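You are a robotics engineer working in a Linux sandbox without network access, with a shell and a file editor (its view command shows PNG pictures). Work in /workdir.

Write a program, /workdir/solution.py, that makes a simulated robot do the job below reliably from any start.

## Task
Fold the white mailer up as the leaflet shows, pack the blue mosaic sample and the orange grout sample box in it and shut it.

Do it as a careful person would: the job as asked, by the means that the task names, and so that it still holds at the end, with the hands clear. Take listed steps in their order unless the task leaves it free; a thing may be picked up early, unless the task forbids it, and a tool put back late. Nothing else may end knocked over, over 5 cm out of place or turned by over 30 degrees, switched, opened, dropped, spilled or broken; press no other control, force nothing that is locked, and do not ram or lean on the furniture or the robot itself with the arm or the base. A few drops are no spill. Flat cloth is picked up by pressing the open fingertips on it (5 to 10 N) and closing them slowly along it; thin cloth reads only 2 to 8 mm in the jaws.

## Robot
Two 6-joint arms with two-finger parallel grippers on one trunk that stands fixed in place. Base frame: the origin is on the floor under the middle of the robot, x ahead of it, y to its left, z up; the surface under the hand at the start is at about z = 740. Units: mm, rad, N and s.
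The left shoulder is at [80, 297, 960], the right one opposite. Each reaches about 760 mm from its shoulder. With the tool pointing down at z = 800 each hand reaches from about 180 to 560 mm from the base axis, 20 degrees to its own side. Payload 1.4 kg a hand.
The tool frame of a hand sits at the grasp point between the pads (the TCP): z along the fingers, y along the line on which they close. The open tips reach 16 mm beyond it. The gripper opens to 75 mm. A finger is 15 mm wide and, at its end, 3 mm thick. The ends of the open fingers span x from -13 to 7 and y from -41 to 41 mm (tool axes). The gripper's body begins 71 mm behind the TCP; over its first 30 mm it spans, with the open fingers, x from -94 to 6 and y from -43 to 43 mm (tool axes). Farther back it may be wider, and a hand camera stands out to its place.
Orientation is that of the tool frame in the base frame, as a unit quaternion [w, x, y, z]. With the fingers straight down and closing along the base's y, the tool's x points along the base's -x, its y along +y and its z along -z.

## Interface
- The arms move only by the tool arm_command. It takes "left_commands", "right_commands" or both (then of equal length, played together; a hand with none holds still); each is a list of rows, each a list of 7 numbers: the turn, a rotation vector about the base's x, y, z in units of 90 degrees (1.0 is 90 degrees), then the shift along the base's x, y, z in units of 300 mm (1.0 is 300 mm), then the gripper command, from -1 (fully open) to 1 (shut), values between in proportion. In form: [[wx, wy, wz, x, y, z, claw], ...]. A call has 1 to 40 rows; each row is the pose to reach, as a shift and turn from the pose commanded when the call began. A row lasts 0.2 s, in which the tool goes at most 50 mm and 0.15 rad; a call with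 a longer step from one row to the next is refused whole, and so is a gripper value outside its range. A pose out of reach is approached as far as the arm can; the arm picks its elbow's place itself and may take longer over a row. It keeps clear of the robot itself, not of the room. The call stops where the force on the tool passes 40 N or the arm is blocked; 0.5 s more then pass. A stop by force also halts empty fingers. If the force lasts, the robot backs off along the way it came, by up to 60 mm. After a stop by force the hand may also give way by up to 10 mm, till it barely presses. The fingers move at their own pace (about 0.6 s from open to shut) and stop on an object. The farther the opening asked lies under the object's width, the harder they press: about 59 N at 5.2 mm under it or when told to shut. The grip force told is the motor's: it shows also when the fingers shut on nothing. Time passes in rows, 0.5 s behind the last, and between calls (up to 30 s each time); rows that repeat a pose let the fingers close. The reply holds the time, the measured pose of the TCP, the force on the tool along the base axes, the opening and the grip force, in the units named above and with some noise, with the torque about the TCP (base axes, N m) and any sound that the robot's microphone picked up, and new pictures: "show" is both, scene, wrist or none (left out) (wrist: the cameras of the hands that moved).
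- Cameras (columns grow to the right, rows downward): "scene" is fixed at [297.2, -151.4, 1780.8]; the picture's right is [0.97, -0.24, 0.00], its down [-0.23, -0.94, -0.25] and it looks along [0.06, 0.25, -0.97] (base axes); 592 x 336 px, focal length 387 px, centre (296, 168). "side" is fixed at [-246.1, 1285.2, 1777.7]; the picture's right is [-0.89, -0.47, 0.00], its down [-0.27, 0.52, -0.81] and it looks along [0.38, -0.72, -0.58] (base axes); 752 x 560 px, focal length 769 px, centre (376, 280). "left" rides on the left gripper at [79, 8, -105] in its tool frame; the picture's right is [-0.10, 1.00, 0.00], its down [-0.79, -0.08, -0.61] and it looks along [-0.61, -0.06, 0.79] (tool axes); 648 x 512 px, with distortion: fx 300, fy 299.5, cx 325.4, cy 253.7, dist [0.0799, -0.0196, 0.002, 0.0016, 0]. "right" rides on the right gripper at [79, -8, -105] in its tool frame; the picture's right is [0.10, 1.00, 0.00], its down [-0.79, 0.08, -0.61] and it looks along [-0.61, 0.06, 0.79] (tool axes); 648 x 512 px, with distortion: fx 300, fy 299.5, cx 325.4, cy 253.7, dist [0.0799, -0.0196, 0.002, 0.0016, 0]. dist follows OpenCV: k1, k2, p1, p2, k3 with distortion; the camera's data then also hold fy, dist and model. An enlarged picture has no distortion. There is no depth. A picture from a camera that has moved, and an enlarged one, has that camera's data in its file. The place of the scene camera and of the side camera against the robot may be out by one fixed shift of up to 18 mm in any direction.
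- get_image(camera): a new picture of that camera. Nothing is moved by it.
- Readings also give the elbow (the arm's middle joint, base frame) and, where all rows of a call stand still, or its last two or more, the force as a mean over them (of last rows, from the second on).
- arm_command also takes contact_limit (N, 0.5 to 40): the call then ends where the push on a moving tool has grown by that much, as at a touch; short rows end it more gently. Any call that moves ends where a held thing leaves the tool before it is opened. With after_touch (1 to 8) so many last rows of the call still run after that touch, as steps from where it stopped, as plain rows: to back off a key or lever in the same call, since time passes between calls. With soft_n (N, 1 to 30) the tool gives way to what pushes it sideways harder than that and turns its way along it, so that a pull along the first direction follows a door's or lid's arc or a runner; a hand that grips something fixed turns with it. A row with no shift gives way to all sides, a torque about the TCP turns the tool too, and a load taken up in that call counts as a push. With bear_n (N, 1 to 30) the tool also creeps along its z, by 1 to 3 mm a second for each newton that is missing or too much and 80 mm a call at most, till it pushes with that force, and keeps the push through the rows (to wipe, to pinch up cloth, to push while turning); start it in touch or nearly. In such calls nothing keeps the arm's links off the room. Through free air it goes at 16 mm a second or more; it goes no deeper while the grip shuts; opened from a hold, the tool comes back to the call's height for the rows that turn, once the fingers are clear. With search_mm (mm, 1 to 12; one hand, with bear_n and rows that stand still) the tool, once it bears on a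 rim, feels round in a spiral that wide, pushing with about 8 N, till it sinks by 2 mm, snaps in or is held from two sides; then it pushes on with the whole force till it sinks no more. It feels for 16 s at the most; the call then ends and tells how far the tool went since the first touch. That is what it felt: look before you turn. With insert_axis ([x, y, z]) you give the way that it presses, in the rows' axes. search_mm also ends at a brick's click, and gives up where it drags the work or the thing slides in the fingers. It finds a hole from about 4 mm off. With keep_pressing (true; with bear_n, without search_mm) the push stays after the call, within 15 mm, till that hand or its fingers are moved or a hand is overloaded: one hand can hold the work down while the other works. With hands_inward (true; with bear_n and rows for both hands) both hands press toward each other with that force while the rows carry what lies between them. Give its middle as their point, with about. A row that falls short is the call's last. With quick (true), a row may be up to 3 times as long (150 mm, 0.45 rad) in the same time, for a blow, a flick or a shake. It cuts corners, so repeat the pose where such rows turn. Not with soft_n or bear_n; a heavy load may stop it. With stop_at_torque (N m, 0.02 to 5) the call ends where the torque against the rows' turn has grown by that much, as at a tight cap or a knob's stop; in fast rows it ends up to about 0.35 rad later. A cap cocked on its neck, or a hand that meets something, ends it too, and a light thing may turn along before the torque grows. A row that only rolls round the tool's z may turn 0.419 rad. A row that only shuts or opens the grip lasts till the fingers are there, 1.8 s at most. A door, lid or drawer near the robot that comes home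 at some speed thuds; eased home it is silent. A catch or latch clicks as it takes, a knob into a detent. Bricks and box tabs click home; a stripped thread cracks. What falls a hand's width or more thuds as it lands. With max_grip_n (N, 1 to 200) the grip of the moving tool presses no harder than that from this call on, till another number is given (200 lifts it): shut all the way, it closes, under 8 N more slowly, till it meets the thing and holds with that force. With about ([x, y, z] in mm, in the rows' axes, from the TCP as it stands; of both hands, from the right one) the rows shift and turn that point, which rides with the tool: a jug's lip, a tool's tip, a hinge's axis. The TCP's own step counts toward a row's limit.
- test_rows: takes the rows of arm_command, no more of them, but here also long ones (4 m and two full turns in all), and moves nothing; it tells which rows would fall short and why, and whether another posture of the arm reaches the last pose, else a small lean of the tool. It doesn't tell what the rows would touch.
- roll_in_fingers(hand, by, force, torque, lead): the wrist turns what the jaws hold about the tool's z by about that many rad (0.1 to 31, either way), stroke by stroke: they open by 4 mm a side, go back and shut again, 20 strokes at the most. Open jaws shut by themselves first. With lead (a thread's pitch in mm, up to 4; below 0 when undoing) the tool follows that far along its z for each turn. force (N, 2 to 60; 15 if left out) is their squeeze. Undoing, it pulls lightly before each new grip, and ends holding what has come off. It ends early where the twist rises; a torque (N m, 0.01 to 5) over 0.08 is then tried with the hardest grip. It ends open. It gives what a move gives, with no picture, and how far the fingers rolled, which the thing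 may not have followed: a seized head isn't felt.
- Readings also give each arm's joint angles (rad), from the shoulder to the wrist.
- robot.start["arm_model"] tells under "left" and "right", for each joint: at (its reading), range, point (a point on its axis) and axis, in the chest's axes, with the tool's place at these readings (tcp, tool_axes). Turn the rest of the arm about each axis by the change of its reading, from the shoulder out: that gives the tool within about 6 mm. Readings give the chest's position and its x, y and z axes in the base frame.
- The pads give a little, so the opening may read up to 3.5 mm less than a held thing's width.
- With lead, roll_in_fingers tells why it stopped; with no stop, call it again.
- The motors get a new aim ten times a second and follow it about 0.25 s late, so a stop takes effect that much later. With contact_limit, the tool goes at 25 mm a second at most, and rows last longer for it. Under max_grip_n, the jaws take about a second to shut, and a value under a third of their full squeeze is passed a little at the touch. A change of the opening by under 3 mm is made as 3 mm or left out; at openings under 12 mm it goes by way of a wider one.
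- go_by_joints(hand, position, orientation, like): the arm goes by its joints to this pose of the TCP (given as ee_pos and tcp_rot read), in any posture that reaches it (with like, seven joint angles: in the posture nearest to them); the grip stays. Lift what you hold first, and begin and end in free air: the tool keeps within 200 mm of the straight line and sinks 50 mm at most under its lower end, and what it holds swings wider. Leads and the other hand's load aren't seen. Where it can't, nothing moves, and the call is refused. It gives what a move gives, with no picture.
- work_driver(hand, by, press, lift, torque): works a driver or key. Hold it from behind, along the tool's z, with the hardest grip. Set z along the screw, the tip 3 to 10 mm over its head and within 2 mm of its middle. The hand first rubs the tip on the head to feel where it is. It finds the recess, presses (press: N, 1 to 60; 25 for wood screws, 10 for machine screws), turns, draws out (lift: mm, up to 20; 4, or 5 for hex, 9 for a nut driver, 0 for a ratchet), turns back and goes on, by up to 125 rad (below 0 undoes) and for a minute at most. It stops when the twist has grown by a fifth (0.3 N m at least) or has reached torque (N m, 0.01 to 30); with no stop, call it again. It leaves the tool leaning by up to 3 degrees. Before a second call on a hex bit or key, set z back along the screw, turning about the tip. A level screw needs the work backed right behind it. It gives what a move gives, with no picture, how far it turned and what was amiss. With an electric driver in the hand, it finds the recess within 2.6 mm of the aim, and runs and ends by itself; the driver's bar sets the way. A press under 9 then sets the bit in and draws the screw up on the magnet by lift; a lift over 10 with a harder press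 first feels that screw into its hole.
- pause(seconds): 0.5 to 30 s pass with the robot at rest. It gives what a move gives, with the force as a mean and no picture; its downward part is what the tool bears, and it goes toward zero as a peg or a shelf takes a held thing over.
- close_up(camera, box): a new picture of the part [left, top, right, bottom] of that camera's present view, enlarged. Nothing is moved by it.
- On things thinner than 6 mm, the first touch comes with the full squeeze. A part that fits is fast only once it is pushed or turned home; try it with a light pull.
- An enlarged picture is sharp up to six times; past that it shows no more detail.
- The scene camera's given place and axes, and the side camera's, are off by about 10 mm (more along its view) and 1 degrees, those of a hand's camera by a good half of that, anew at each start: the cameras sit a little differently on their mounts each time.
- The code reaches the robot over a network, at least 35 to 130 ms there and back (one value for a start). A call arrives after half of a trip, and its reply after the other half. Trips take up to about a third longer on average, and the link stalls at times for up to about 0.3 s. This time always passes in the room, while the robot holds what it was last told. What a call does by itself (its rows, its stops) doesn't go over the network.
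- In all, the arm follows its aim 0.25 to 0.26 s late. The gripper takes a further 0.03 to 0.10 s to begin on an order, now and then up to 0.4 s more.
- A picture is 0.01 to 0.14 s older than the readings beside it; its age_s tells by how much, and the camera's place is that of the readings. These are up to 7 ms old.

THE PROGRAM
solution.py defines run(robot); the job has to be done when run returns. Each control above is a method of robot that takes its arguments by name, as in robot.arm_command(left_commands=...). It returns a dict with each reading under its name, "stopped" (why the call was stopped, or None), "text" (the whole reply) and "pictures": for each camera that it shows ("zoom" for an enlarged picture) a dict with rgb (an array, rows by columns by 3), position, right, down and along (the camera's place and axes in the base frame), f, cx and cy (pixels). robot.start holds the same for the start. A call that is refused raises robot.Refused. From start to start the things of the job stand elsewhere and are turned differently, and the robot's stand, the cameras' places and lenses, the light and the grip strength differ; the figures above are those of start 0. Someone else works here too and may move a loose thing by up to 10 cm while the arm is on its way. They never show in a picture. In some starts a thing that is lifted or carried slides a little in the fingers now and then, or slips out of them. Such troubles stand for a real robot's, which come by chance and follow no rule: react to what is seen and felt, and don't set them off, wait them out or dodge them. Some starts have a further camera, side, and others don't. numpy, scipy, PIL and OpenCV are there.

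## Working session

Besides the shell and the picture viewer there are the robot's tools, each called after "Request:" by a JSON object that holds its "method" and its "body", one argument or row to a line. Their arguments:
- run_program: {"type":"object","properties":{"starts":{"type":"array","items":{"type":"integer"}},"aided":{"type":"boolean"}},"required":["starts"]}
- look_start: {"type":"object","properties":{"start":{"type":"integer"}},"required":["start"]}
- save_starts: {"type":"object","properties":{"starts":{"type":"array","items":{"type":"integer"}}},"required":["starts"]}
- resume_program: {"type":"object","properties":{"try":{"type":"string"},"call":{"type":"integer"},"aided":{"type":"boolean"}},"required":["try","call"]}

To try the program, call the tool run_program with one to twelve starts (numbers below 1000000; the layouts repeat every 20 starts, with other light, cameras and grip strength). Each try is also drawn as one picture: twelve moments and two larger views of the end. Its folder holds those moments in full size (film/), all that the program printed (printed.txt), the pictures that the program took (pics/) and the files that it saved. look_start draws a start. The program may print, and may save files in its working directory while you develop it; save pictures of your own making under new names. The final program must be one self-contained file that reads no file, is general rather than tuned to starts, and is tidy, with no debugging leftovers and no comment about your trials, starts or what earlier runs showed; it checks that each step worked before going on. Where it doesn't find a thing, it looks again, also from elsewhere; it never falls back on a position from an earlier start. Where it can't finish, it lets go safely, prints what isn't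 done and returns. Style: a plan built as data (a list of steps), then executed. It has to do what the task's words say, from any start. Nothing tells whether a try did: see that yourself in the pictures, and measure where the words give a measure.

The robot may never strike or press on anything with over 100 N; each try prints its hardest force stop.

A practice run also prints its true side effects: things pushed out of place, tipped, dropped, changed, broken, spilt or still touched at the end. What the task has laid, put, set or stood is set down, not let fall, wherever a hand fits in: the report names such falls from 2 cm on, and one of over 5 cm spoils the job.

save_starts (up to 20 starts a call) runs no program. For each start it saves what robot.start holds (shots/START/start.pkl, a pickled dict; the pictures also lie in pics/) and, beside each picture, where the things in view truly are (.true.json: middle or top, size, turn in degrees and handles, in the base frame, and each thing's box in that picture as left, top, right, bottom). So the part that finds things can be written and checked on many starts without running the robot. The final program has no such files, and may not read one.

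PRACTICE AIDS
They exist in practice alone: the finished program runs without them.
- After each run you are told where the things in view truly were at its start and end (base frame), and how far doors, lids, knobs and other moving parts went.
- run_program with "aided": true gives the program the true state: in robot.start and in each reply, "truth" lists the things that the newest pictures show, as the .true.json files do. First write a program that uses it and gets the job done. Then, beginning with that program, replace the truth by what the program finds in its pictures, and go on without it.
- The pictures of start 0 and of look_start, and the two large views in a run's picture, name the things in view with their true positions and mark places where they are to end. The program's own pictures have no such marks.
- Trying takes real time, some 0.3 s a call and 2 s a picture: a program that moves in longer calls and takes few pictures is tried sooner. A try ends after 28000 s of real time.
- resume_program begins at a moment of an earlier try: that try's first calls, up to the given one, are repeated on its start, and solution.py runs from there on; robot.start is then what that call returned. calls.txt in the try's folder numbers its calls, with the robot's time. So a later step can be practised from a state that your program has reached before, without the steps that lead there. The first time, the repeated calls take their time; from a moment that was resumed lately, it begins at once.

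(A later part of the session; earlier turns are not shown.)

```bash
cd /workdir/dev; ls -la; wc -l *.py
```

```text
total 268
drwxr-xr-x 4 agent agent  4096 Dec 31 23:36 .
drwxr-xr-x 8 agent agent  4096 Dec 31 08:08 ..
drwxr-xr-x 2 agent agent  4096 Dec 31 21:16 bak
-rw-r--r-- 1 agent agent  6952 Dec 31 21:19 box.py
-rw-r--r-- 1 agent agent  7268 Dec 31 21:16 calib.py
-rw-r--r-- 1 agent agent 15359 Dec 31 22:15 close.py
-rw-r--r-- 1 agent agent  4021 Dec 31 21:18 core.py
-rw-r--r-- 1 agent agent  7444 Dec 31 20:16 dev2.py
-rw-r--r-- 1 agent agent  6223 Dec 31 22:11 dev3.py
-rw-r--r-- 1 agent agent  1845 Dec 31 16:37 dp.py
-rw-r--r-- 1 agent agent  1933 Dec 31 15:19 draw.py
-rw-r--r-- 1 agent agent  3314 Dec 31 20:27 dry2.py
-rw-r--r-- 1 agent agent  3929 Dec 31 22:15 dry3.py
-rw-r--r-- 1 agent agent  3337 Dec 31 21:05 ev.py
-rw-r--r-- 1 agent agent 10216 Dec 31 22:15 eyes.py
-rwxr-xr-x 1 agent agent   212 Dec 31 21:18 final.sh
-rw-r--r-- 1 agent agent 23185 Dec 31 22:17 folds.py
-rw-r--r-- 1 agent agent    76 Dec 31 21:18 head.py
-rw-r--r-- 1 agent agent  8923 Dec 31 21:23 job.py
-rwxr-xr-x 1 agent agent    51 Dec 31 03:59 last.sh
-rwxr-xr-x 1 agent agent   442 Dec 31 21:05 mk2.sh
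-rwxr-xr-x 1 agent agent   503 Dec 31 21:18 mk3.sh
-rw-r--r-- 1 agent agent  1621 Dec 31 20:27 mock.py
-rw-r--r-- 1 agent agent   616 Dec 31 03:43 mont.py
-rwxr-xr-x 1 agent agent   103 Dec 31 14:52 o.sh
-rwxr-xr-x 1 agent agent   164 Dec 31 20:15 oc.sh
drwxr-xr-x 2 agent agent  4096 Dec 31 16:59 old
-rw-r--r-- 1 agent agent   921 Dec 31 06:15 ortho.py
-rwxr-xr-x 1 agent agent   305 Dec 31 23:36 ov.sh
-rw-r--r-- 1 agent agent  1197 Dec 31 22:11 pl.py
-rw-r--r-- 1 agent agent  4779 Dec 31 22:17 plan.py
-rw-r--r-- 1 agent agent  1377 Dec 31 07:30 plan0.py
-rw-r--r-- 1 agent agent 11139 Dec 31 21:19 rig.py
-rw-r--r-- 1 agent agent 17993 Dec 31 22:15 see.py
-rw-r--r-- 1 agent agent  1147 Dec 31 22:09 sv.py
-rw-r--r-- 1 agent agent  1156 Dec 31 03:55 vis.py
-rw-r--r-- 1 agent agent   709 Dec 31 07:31 wr.py
-rw-r--r-- 1 agent agent   153 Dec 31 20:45 x1.py
-rw-r--r-- 1 agent agent  1285 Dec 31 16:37 x2.py
-rw-r--r-- 1 agent agent  1140 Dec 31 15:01 x3.py
   157 box.py
   134 calib.py
   298 close.py
   128 core.py
   105 dev2.py
    84 dev3.py
    30 dp.py
    22 draw.py
    48 dry2.py
    54 dry3.py
    45 ev.py
   190 eyes.py
   456 folds.py
     1 head.py
   182 job.py
    26 mock.py
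    12 mont.py
    14 ortho.py
    24 pl.py
    99 plan.py
    26 plan0.py
   227 rig.py
   323 see.py
    18 sv.py
    28 vis.py
     8 wr.py
     2 x1.py
    20 x2.py
    18 x3.py
  2779 total
```

```bash
cd /workdir/dev; cat mk3.sh final.sh ov.sh; cat dev3.py; cat head.py; cat plan.py
```

```text
#!/bin/bash
# mk3.sh 'extra python line' [state.pkl]
cd /workdir/dev; cat core.py vis.py rig.py calib.py box.py see.py job.py eyes.py folds.py close.py plan.py dev3.py > /workdir/solution.py; echo "$1" >> /workdir/solution.py
if [ -n "$2" ]; then python3 -c "
import sys,base64,zlib,pickle
b=open('$2','rb').read(); print('resume at call',pickle.loads(b)['n'],file=sys.stderr); print('STATE=%r'%base64.b64encode(zlib.compress(b)))" >> /workdir/solution.py; fi
python3 -m py_compile /workdir/solution.py
#!/bin/bash
cd /workdir/dev; cat head.py core.py vis.py rig.py calib.py box.py see.py job.py eyes.py folds.py close.py plan.py | grep -v '#dev$' > /workdir/solution.py; python3 -m py_compile /workdir/solution.py
#!/bin/bash
# ov.sh NNN : overview of troubles in a run
for d in /workdir/runs/$1_start*; do echo "== ${d##*_}"; awk '/^STEP/{k=$2; next} /^(   choose|[0-9]+ |BIAS|misfit| )/{next} /heard: click/{next} {print "  "k": "substr($0,1,'${2:-170}')}' $d/out.txt | uniq -c | sed 's/^ *//' | head -${3:-14}; done


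import pickle, base64, zlib, builtins, traceback, time
np.set_printoptions(precision=1,suppress=True,linewidth=190)
def print(*a,**k):
    with open('out.txt','a') as f: builtins.print(*a,file=f)
KEYS={'front wall':'front','back wall':'back','lid':'lid','tuck flap':'flap','lid flap':'flap','flap':'flap'}
for _s in('left','right'): KEYS.update({_s+' front ear':_s+' front ear',_s+' back ear':_s+' back ear',_s+' outer wall':_s+' outer',_s+' wall top':_s+' top',_s+' inner wall':_s+' inner',_s+' lid wing':_s+' wing'})
def abbr(k): return ''.join(w[0] for w in k.split()).upper()+('l' if k=='flap' else '')
def jpg(pic): return {**pic,'rgb':cv2.imencode('.png',pic['rgb'])[1]}
class Dev(Bench):
    n=0; verbose=False; bias=None; k=0
    def call(s,name,**a):
        r=Rig.call(s,name,**a); s.n+=1; s.now=r.get('t') or getattr(s,'now',0)
        if name in('arm_command','pause'):
            s.T={}
            odd=[l[:150] for l in r['text'].split('\n') if l and not l.startswith(('left_','right_','t:','chest','left joints','right joints','stops so far'))]
            if odd: print('TEXT',s.n,odd)
        s.T={**getattr(s,'T',{}),**{t['name']:t for t in r.get('truth',[])}}
        return r
    def choose(s,side,*a,**k):
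        o=Bench.choose(s,side,*a,**k); print('   choose',side,'%.0f'%s.chosen[0],s.chosen[1:]); return o
    def note(s,tag,side):
        x=s.hands[side]; p,R=x.pose(); B=rz(s.mailer.place[2])
        print(s.n,'  ',tag,side[0],'tip',B.T@(p-s.mailer.at(0,0,0)),'err',B.T@(p-x.goal[0]),'rot',np.degrees(B.T@rotvec(R@x.goal[1].T)),'F',B.T@x.felt(),'rd',B.T@x.force,'gap',x.gap,'grip',x.grip)
    def peek(s,tag,side):
        if s.verbose: s.note(tag,side); s.truth('',['scene'])
    def true(s):
        T=getattr(s,'T',{}); ang={KEYS.get(n[13:],n):t['now'] for n,t in T.items() if 'now' in t and n[13:] in KEYS}; m=T.get('white mailer')
        if not m: return None,ang
        place=vec(*m['centre'][:2],m['yaw']+90)
        if s.bias is None and s.corrections: s.bias=s.mailer.place-place; s.pivot=place[:2].copy(); print('BIAS',s.bias)
        if s.bias is None: return place,ang
        return vec(*s.toframe(vec(*place[:2],0))[:2],place[2]+s.bias[2]),ang
    def toframe(s,p):
        o=vec(*s.pivot,0); return o+vec(*s.bias[:2],0)+rz(s.bias[2])@(vec(*p)-o)
    def truth(s,tag='',cams=None):
        if 'MOCK' in globals() or 'truth' not in s.reply and 'truth' not in s.robot.start: return
        s.fixed_view('scene',s.mailer.at(30,0,70),430); place,ang=s.true(); m=s.T.get('white mailer')
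        was=getattr(s,'was',{}); print(s.n,'   T',tag,'' if place is None else (place-s.mailer.place,m['tilt']),' '.join('%s=%.1f'%(abbr(k),v) for k,v in sorted(ang.items()) if abs(v-was.get(k,0))>1.5)); s.was={**was,**ang}
    def looked(s,views,prior,moved,expect,fit):
        place,ang=s.true(); m=mailer_of(fit.state); was=getattr(s,'was',{})
        print(s.n,'t=%.0f look'%s.now,len(views),'%d/%d'%(fit.found.sum(),fit.sought.sum()),m.place,'err',None if place is None else m.place-place,'dbt %.1f'%fit.doubt[:2].max(),
              ' '.join('%s=%.0f(%s)'%(abbr(k),m.angles[k],'%.0f'%ang[k] if k in ang else '?')+('~%.0f'%fit.doubt[slot(k)] if k in expect else '') for k in NAMES[1:] if k in expect or abs(m.angles[k]-ang.get(k,m.angles[k]))>3.5 or abs(m.angles[k]-prior[slot(k)])>5))
        s.was={**was,**ang}; s.dump('look',views,prior=prior,moved=moved,expect=dict(expect),state=fit.state,true=(place,ang))
    def dump(s,tag,views,**d):
        pickle.dump(dict(views=[(jpg(v.pic),v.eye,v.axes,np.column_stack([v.centres+v.eye,v.radii]),v.doubt) for v in views],mailer=state_of(s.mailer),**d),open('%s_%03d.pkl'%(tag,s.n),'wb'))
    def spotted(s,name,views,prior,fit):
        t=s.T.get(name); e=None
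        if t and s.bias is not None: p=s.toframe(t['centre']); e=vec(*(fit.state[:2]-p[:2]),(fit.state[2]-t['yaw']-s.bias[2]+90)%180-90,fit.state[3]-p[2]+SAMPLES[name].size[2]/2)
        print(s.n,'   spot',name[:4],'%d/%d'%(fit.found.sum(),fit.sought.sum()),fit.state,'err',e,t and t['tilt']); s.dump('spot',views,name=name,prior=prior,state=fit.state,err=e)
    def shot(s,side,shot,check):
        if not shot: print(s.n,'no shot',side)
    def save(s):
        d={k:v for k,v in s.__dict__.items() if k not in('robot','reply','hands','T','mailer','cameras')}; blank=lambda p:{**p,'rgb':p['rgb'].shape}
        d['load']=s.load and (s.load[0],vars(s.load[1]))
        d['hands']={h:{**x.__dict__,'pic':blank(x.pic)} for h,x in s.hands.items()}; d['mailer']=state_of(s.mailer); d['cameras']={k:blank(v) for k,v in s.cameras.items()}
        pickle.dump(d,open('state_%02d.pkl'%s.k,'wb'))
def restore(robot,d):
    g=Dev.__new__(Dev); g.__dict__.update(d); g.robot=robot; g.reply=robot.start; g.mailer=mailer_of(d['mailer']); full=lambda p:{**p,'rgb':np.zeros(p['rgb'],np.uint8)}
    if g.load: x=Grasp(0); vars(x).update(g.load[1]); g.load=g.load[0],x
    g.cameras={k:full(v) for k,v in d['cameras'].items()}; g.hands={}
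    for h,v in d['hands'].items():
        x=Hand.__new__(Hand); x.__dict__.update(v); x.pic=full(x.pic); g.hands[h]=x
    return g
UNTIL=99; VERBOSE=()
def run(robot):
    if 'STATE' in globals():
        g=restore(robot,pickle.loads(zlib.decompress(base64.b64decode(STATE))))
        if 'MOCK' not in globals():
            was={h:x.q for h,x in g.hands.items()}; g.wait(0.5)
            off=max(np.abs(x.q-was[h]).max() for h,x in g.hands.items()); print('resume off %.3f'%off); assert off<0.04
    else: g=Dev(robot)
    try:
        while g.k<min(len(PLAN),UNTIL):
            g.save(); print('STEP',g.k,PLAN[g.k].text,'call',g.n); g.verbose=g.k in VERBOSE
            if not perform(g,PLAN[g.k]): print('FAILED',g.k); break
            if g.k==0 and 'MOCK' not in globals(): print('misfit',*['%.2f'%x.misfit for x in g.hands.values()],{k:(v[0],np.degrees(rotvec(v[1]))) for k,v in g.corrections.items()},'leaflet %.0f'%g.leaflet)
            g.k+=1
        g.save()
        if g.k<UNTIL:
            for side in sorted(SHOULDER,key=lambda side: not g.hands[side].is_free()): g.withdraw(side)
            g.truth('end'); print('END',g.k,'t=%.0f'%g.now,'cpu %.0f'%time.process_time())
    except Exception as e: print(traceback.format_exc()[-700:])
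"""Folds a flat mailer into a box, packs two samples in it and shuts it."""


# ---------------------------------------------------------------- the plan

# hold: the hand that steadies the mailer during the step, and how it takes hold again should it have lost it.
Step = namedtuple("Step", "text hand action args hold", defaults=((), None))
BY_FRONT, BY_SIDE, BY_PIN = ("right", take_wall), ("left", take_side), ("left", pin_wall)
BLUE, ORANGE = SAMPLES

# Places are (x, y, heading) of the mailer's floor, chosen so that the hands reach what comes next.
PLAN = [
    Step("find the flat mailer", "left", calibrate),
    Step("find the samples", "right", find_samples),
    Step("lift a back ear", "left", pinch_ear, ("back",)),
    Step("raise the back wall", "left", raise_wall, ("back", 56, (446, 260, -13))),
    Step("crease the back wall", "right", bend_back_wall),
    Step("lift a front ear", "left", pinch_ear, ("front",)),
    Step("raise the front wall", "left", raise_wall, ("front", 42, (400, 235, 10))),
    Step("hold the front wall upright", "right", take_wall, ((400, 225, 0),)),
    Step("fold the left back ear in", "left", fold_ear, ("back",), BY_FRONT),
    Step("fold the left front ear in", "left", fold_ear, ("front",), BY_FRONT),
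    Step("stand the back wall upright", "left", stand_back_wall, (), BY_FRONT),
    Step("fold and lock the left side", "left", fold_side, (), BY_FRONT),
    Step("hold the left side", "left", hold_side),
    Step("turn the right ears to the right hand", "left", slide, ((395, 255, -2),), BY_SIDE),
    Step("fold the right back ear in", "right", fold_ear, ("back",), BY_SIDE),
    Step("fold the right front ear in", "right", fold_ear, ("front",), BY_SIDE),
    Step("turn the right side to the right hand", "left", slide, ((400, 235, 17),), BY_SIDE),
    Step("fold and lock the right side", "right", fold_side, (), BY_SIDE),
    Step("let go of the right side", "right", release),
    Step("slide the mailer to the samples", "left", slide, ((376, 98, 14),), BY_SIDE),
    Step("let go of the left side", "left", release),
    Step("pack the " + BLUE, "right", pack, (BLUE,)),
    Step("pack the " + ORANGE, "right", pack, (ORANGE,)),
    Step("hold the left side", "left", take_side),
    Step("bring the tuck flap within reach", "left", slide, ((400, 215, 10),), BY_SIDE),
    Step("fold the tuck flap", "right", fold_flap, (), BY_SIDE),
    Step("bring the wings within reach", "left", slide, ((374, 100, 5),), BY_SIDE),
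    Step("steady the lid from the right", "right", take_flap, (), BY_SIDE),
    Step("let go of the left side", "left", release),
    Step("fold the left wing", "left", fold_wing, (), ("right", take_flap)),
    Step("steady the lid from the left", "left", take_flap),
    Step("fold the right wing", "right", fold_wing, (), ("left", take_flap)),
    Step("let go of the lid", "left", leave_flap),
    Step("hold the mailer down", "left", pin_wall),
    Step("lead the wings in", "right", tip_lid, (), BY_PIN),
    Step("tuck the flap in and shut the lid", "right", shut_lid, (), BY_PIN),
]
ATTEMPTS = 4


def recover(bench, step):
    """After a trouble: frees the working hand, unless it still carries something, and looks how things stand."""
    hand = bench.hands[step.hand]
    if hand.gap > 1 and not hand.is_free() and (bench.load or step.hold and step.hold[0] == step.hand):
        bench.anchor(step.hand)
    else:
        bench.withdraw(step.hand)
    if bench.corrections:
        bench.look(moved=10)


def prepare(bench, step):
    """Sees that the mailer is held as the step needs it and that an idle hand is out of the way."""
    if step.hold:
        side, take = step.hold
        if bench.hands[side].is_free() or (bench.hands[side].gap < 1 and take is not pin_wall):
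            for each in SHOULDER:
                bench.withdraw(each)
            bench.look(moved=10)
            take(bench, side)
    if bench.hands[OTHER[step.hand]].is_free():
        bench.park(OTHER[step.hand])


def perform(bench, step):
    """Tries a step a few times; returns whether it worked."""
    for bench.attempt in range(ATTEMPTS):
        try:
            if bench.attempt:
                recover(bench, step)
            prepare(bench, step)
            step.action(bench, step.hand, *step.args)
            return True
        except Trouble as trouble:
            print("%s: %s" % (step.text, trouble))
    return False


def run(robot):
    bench, left = Bench(robot), list(PLAN)
    try:
        while left and perform(bench, left[0]):
            del left[0]
    finally:
        for side in sorted(SHOULDER, key=lambda side: not bench.hands[side].is_free()):
            with suppress(Trouble):
                bench.withdraw(side)
        print("Not done: " + "; ".join(step.text for step in left) if left else "The mailer is folded, packed and shut.")
```

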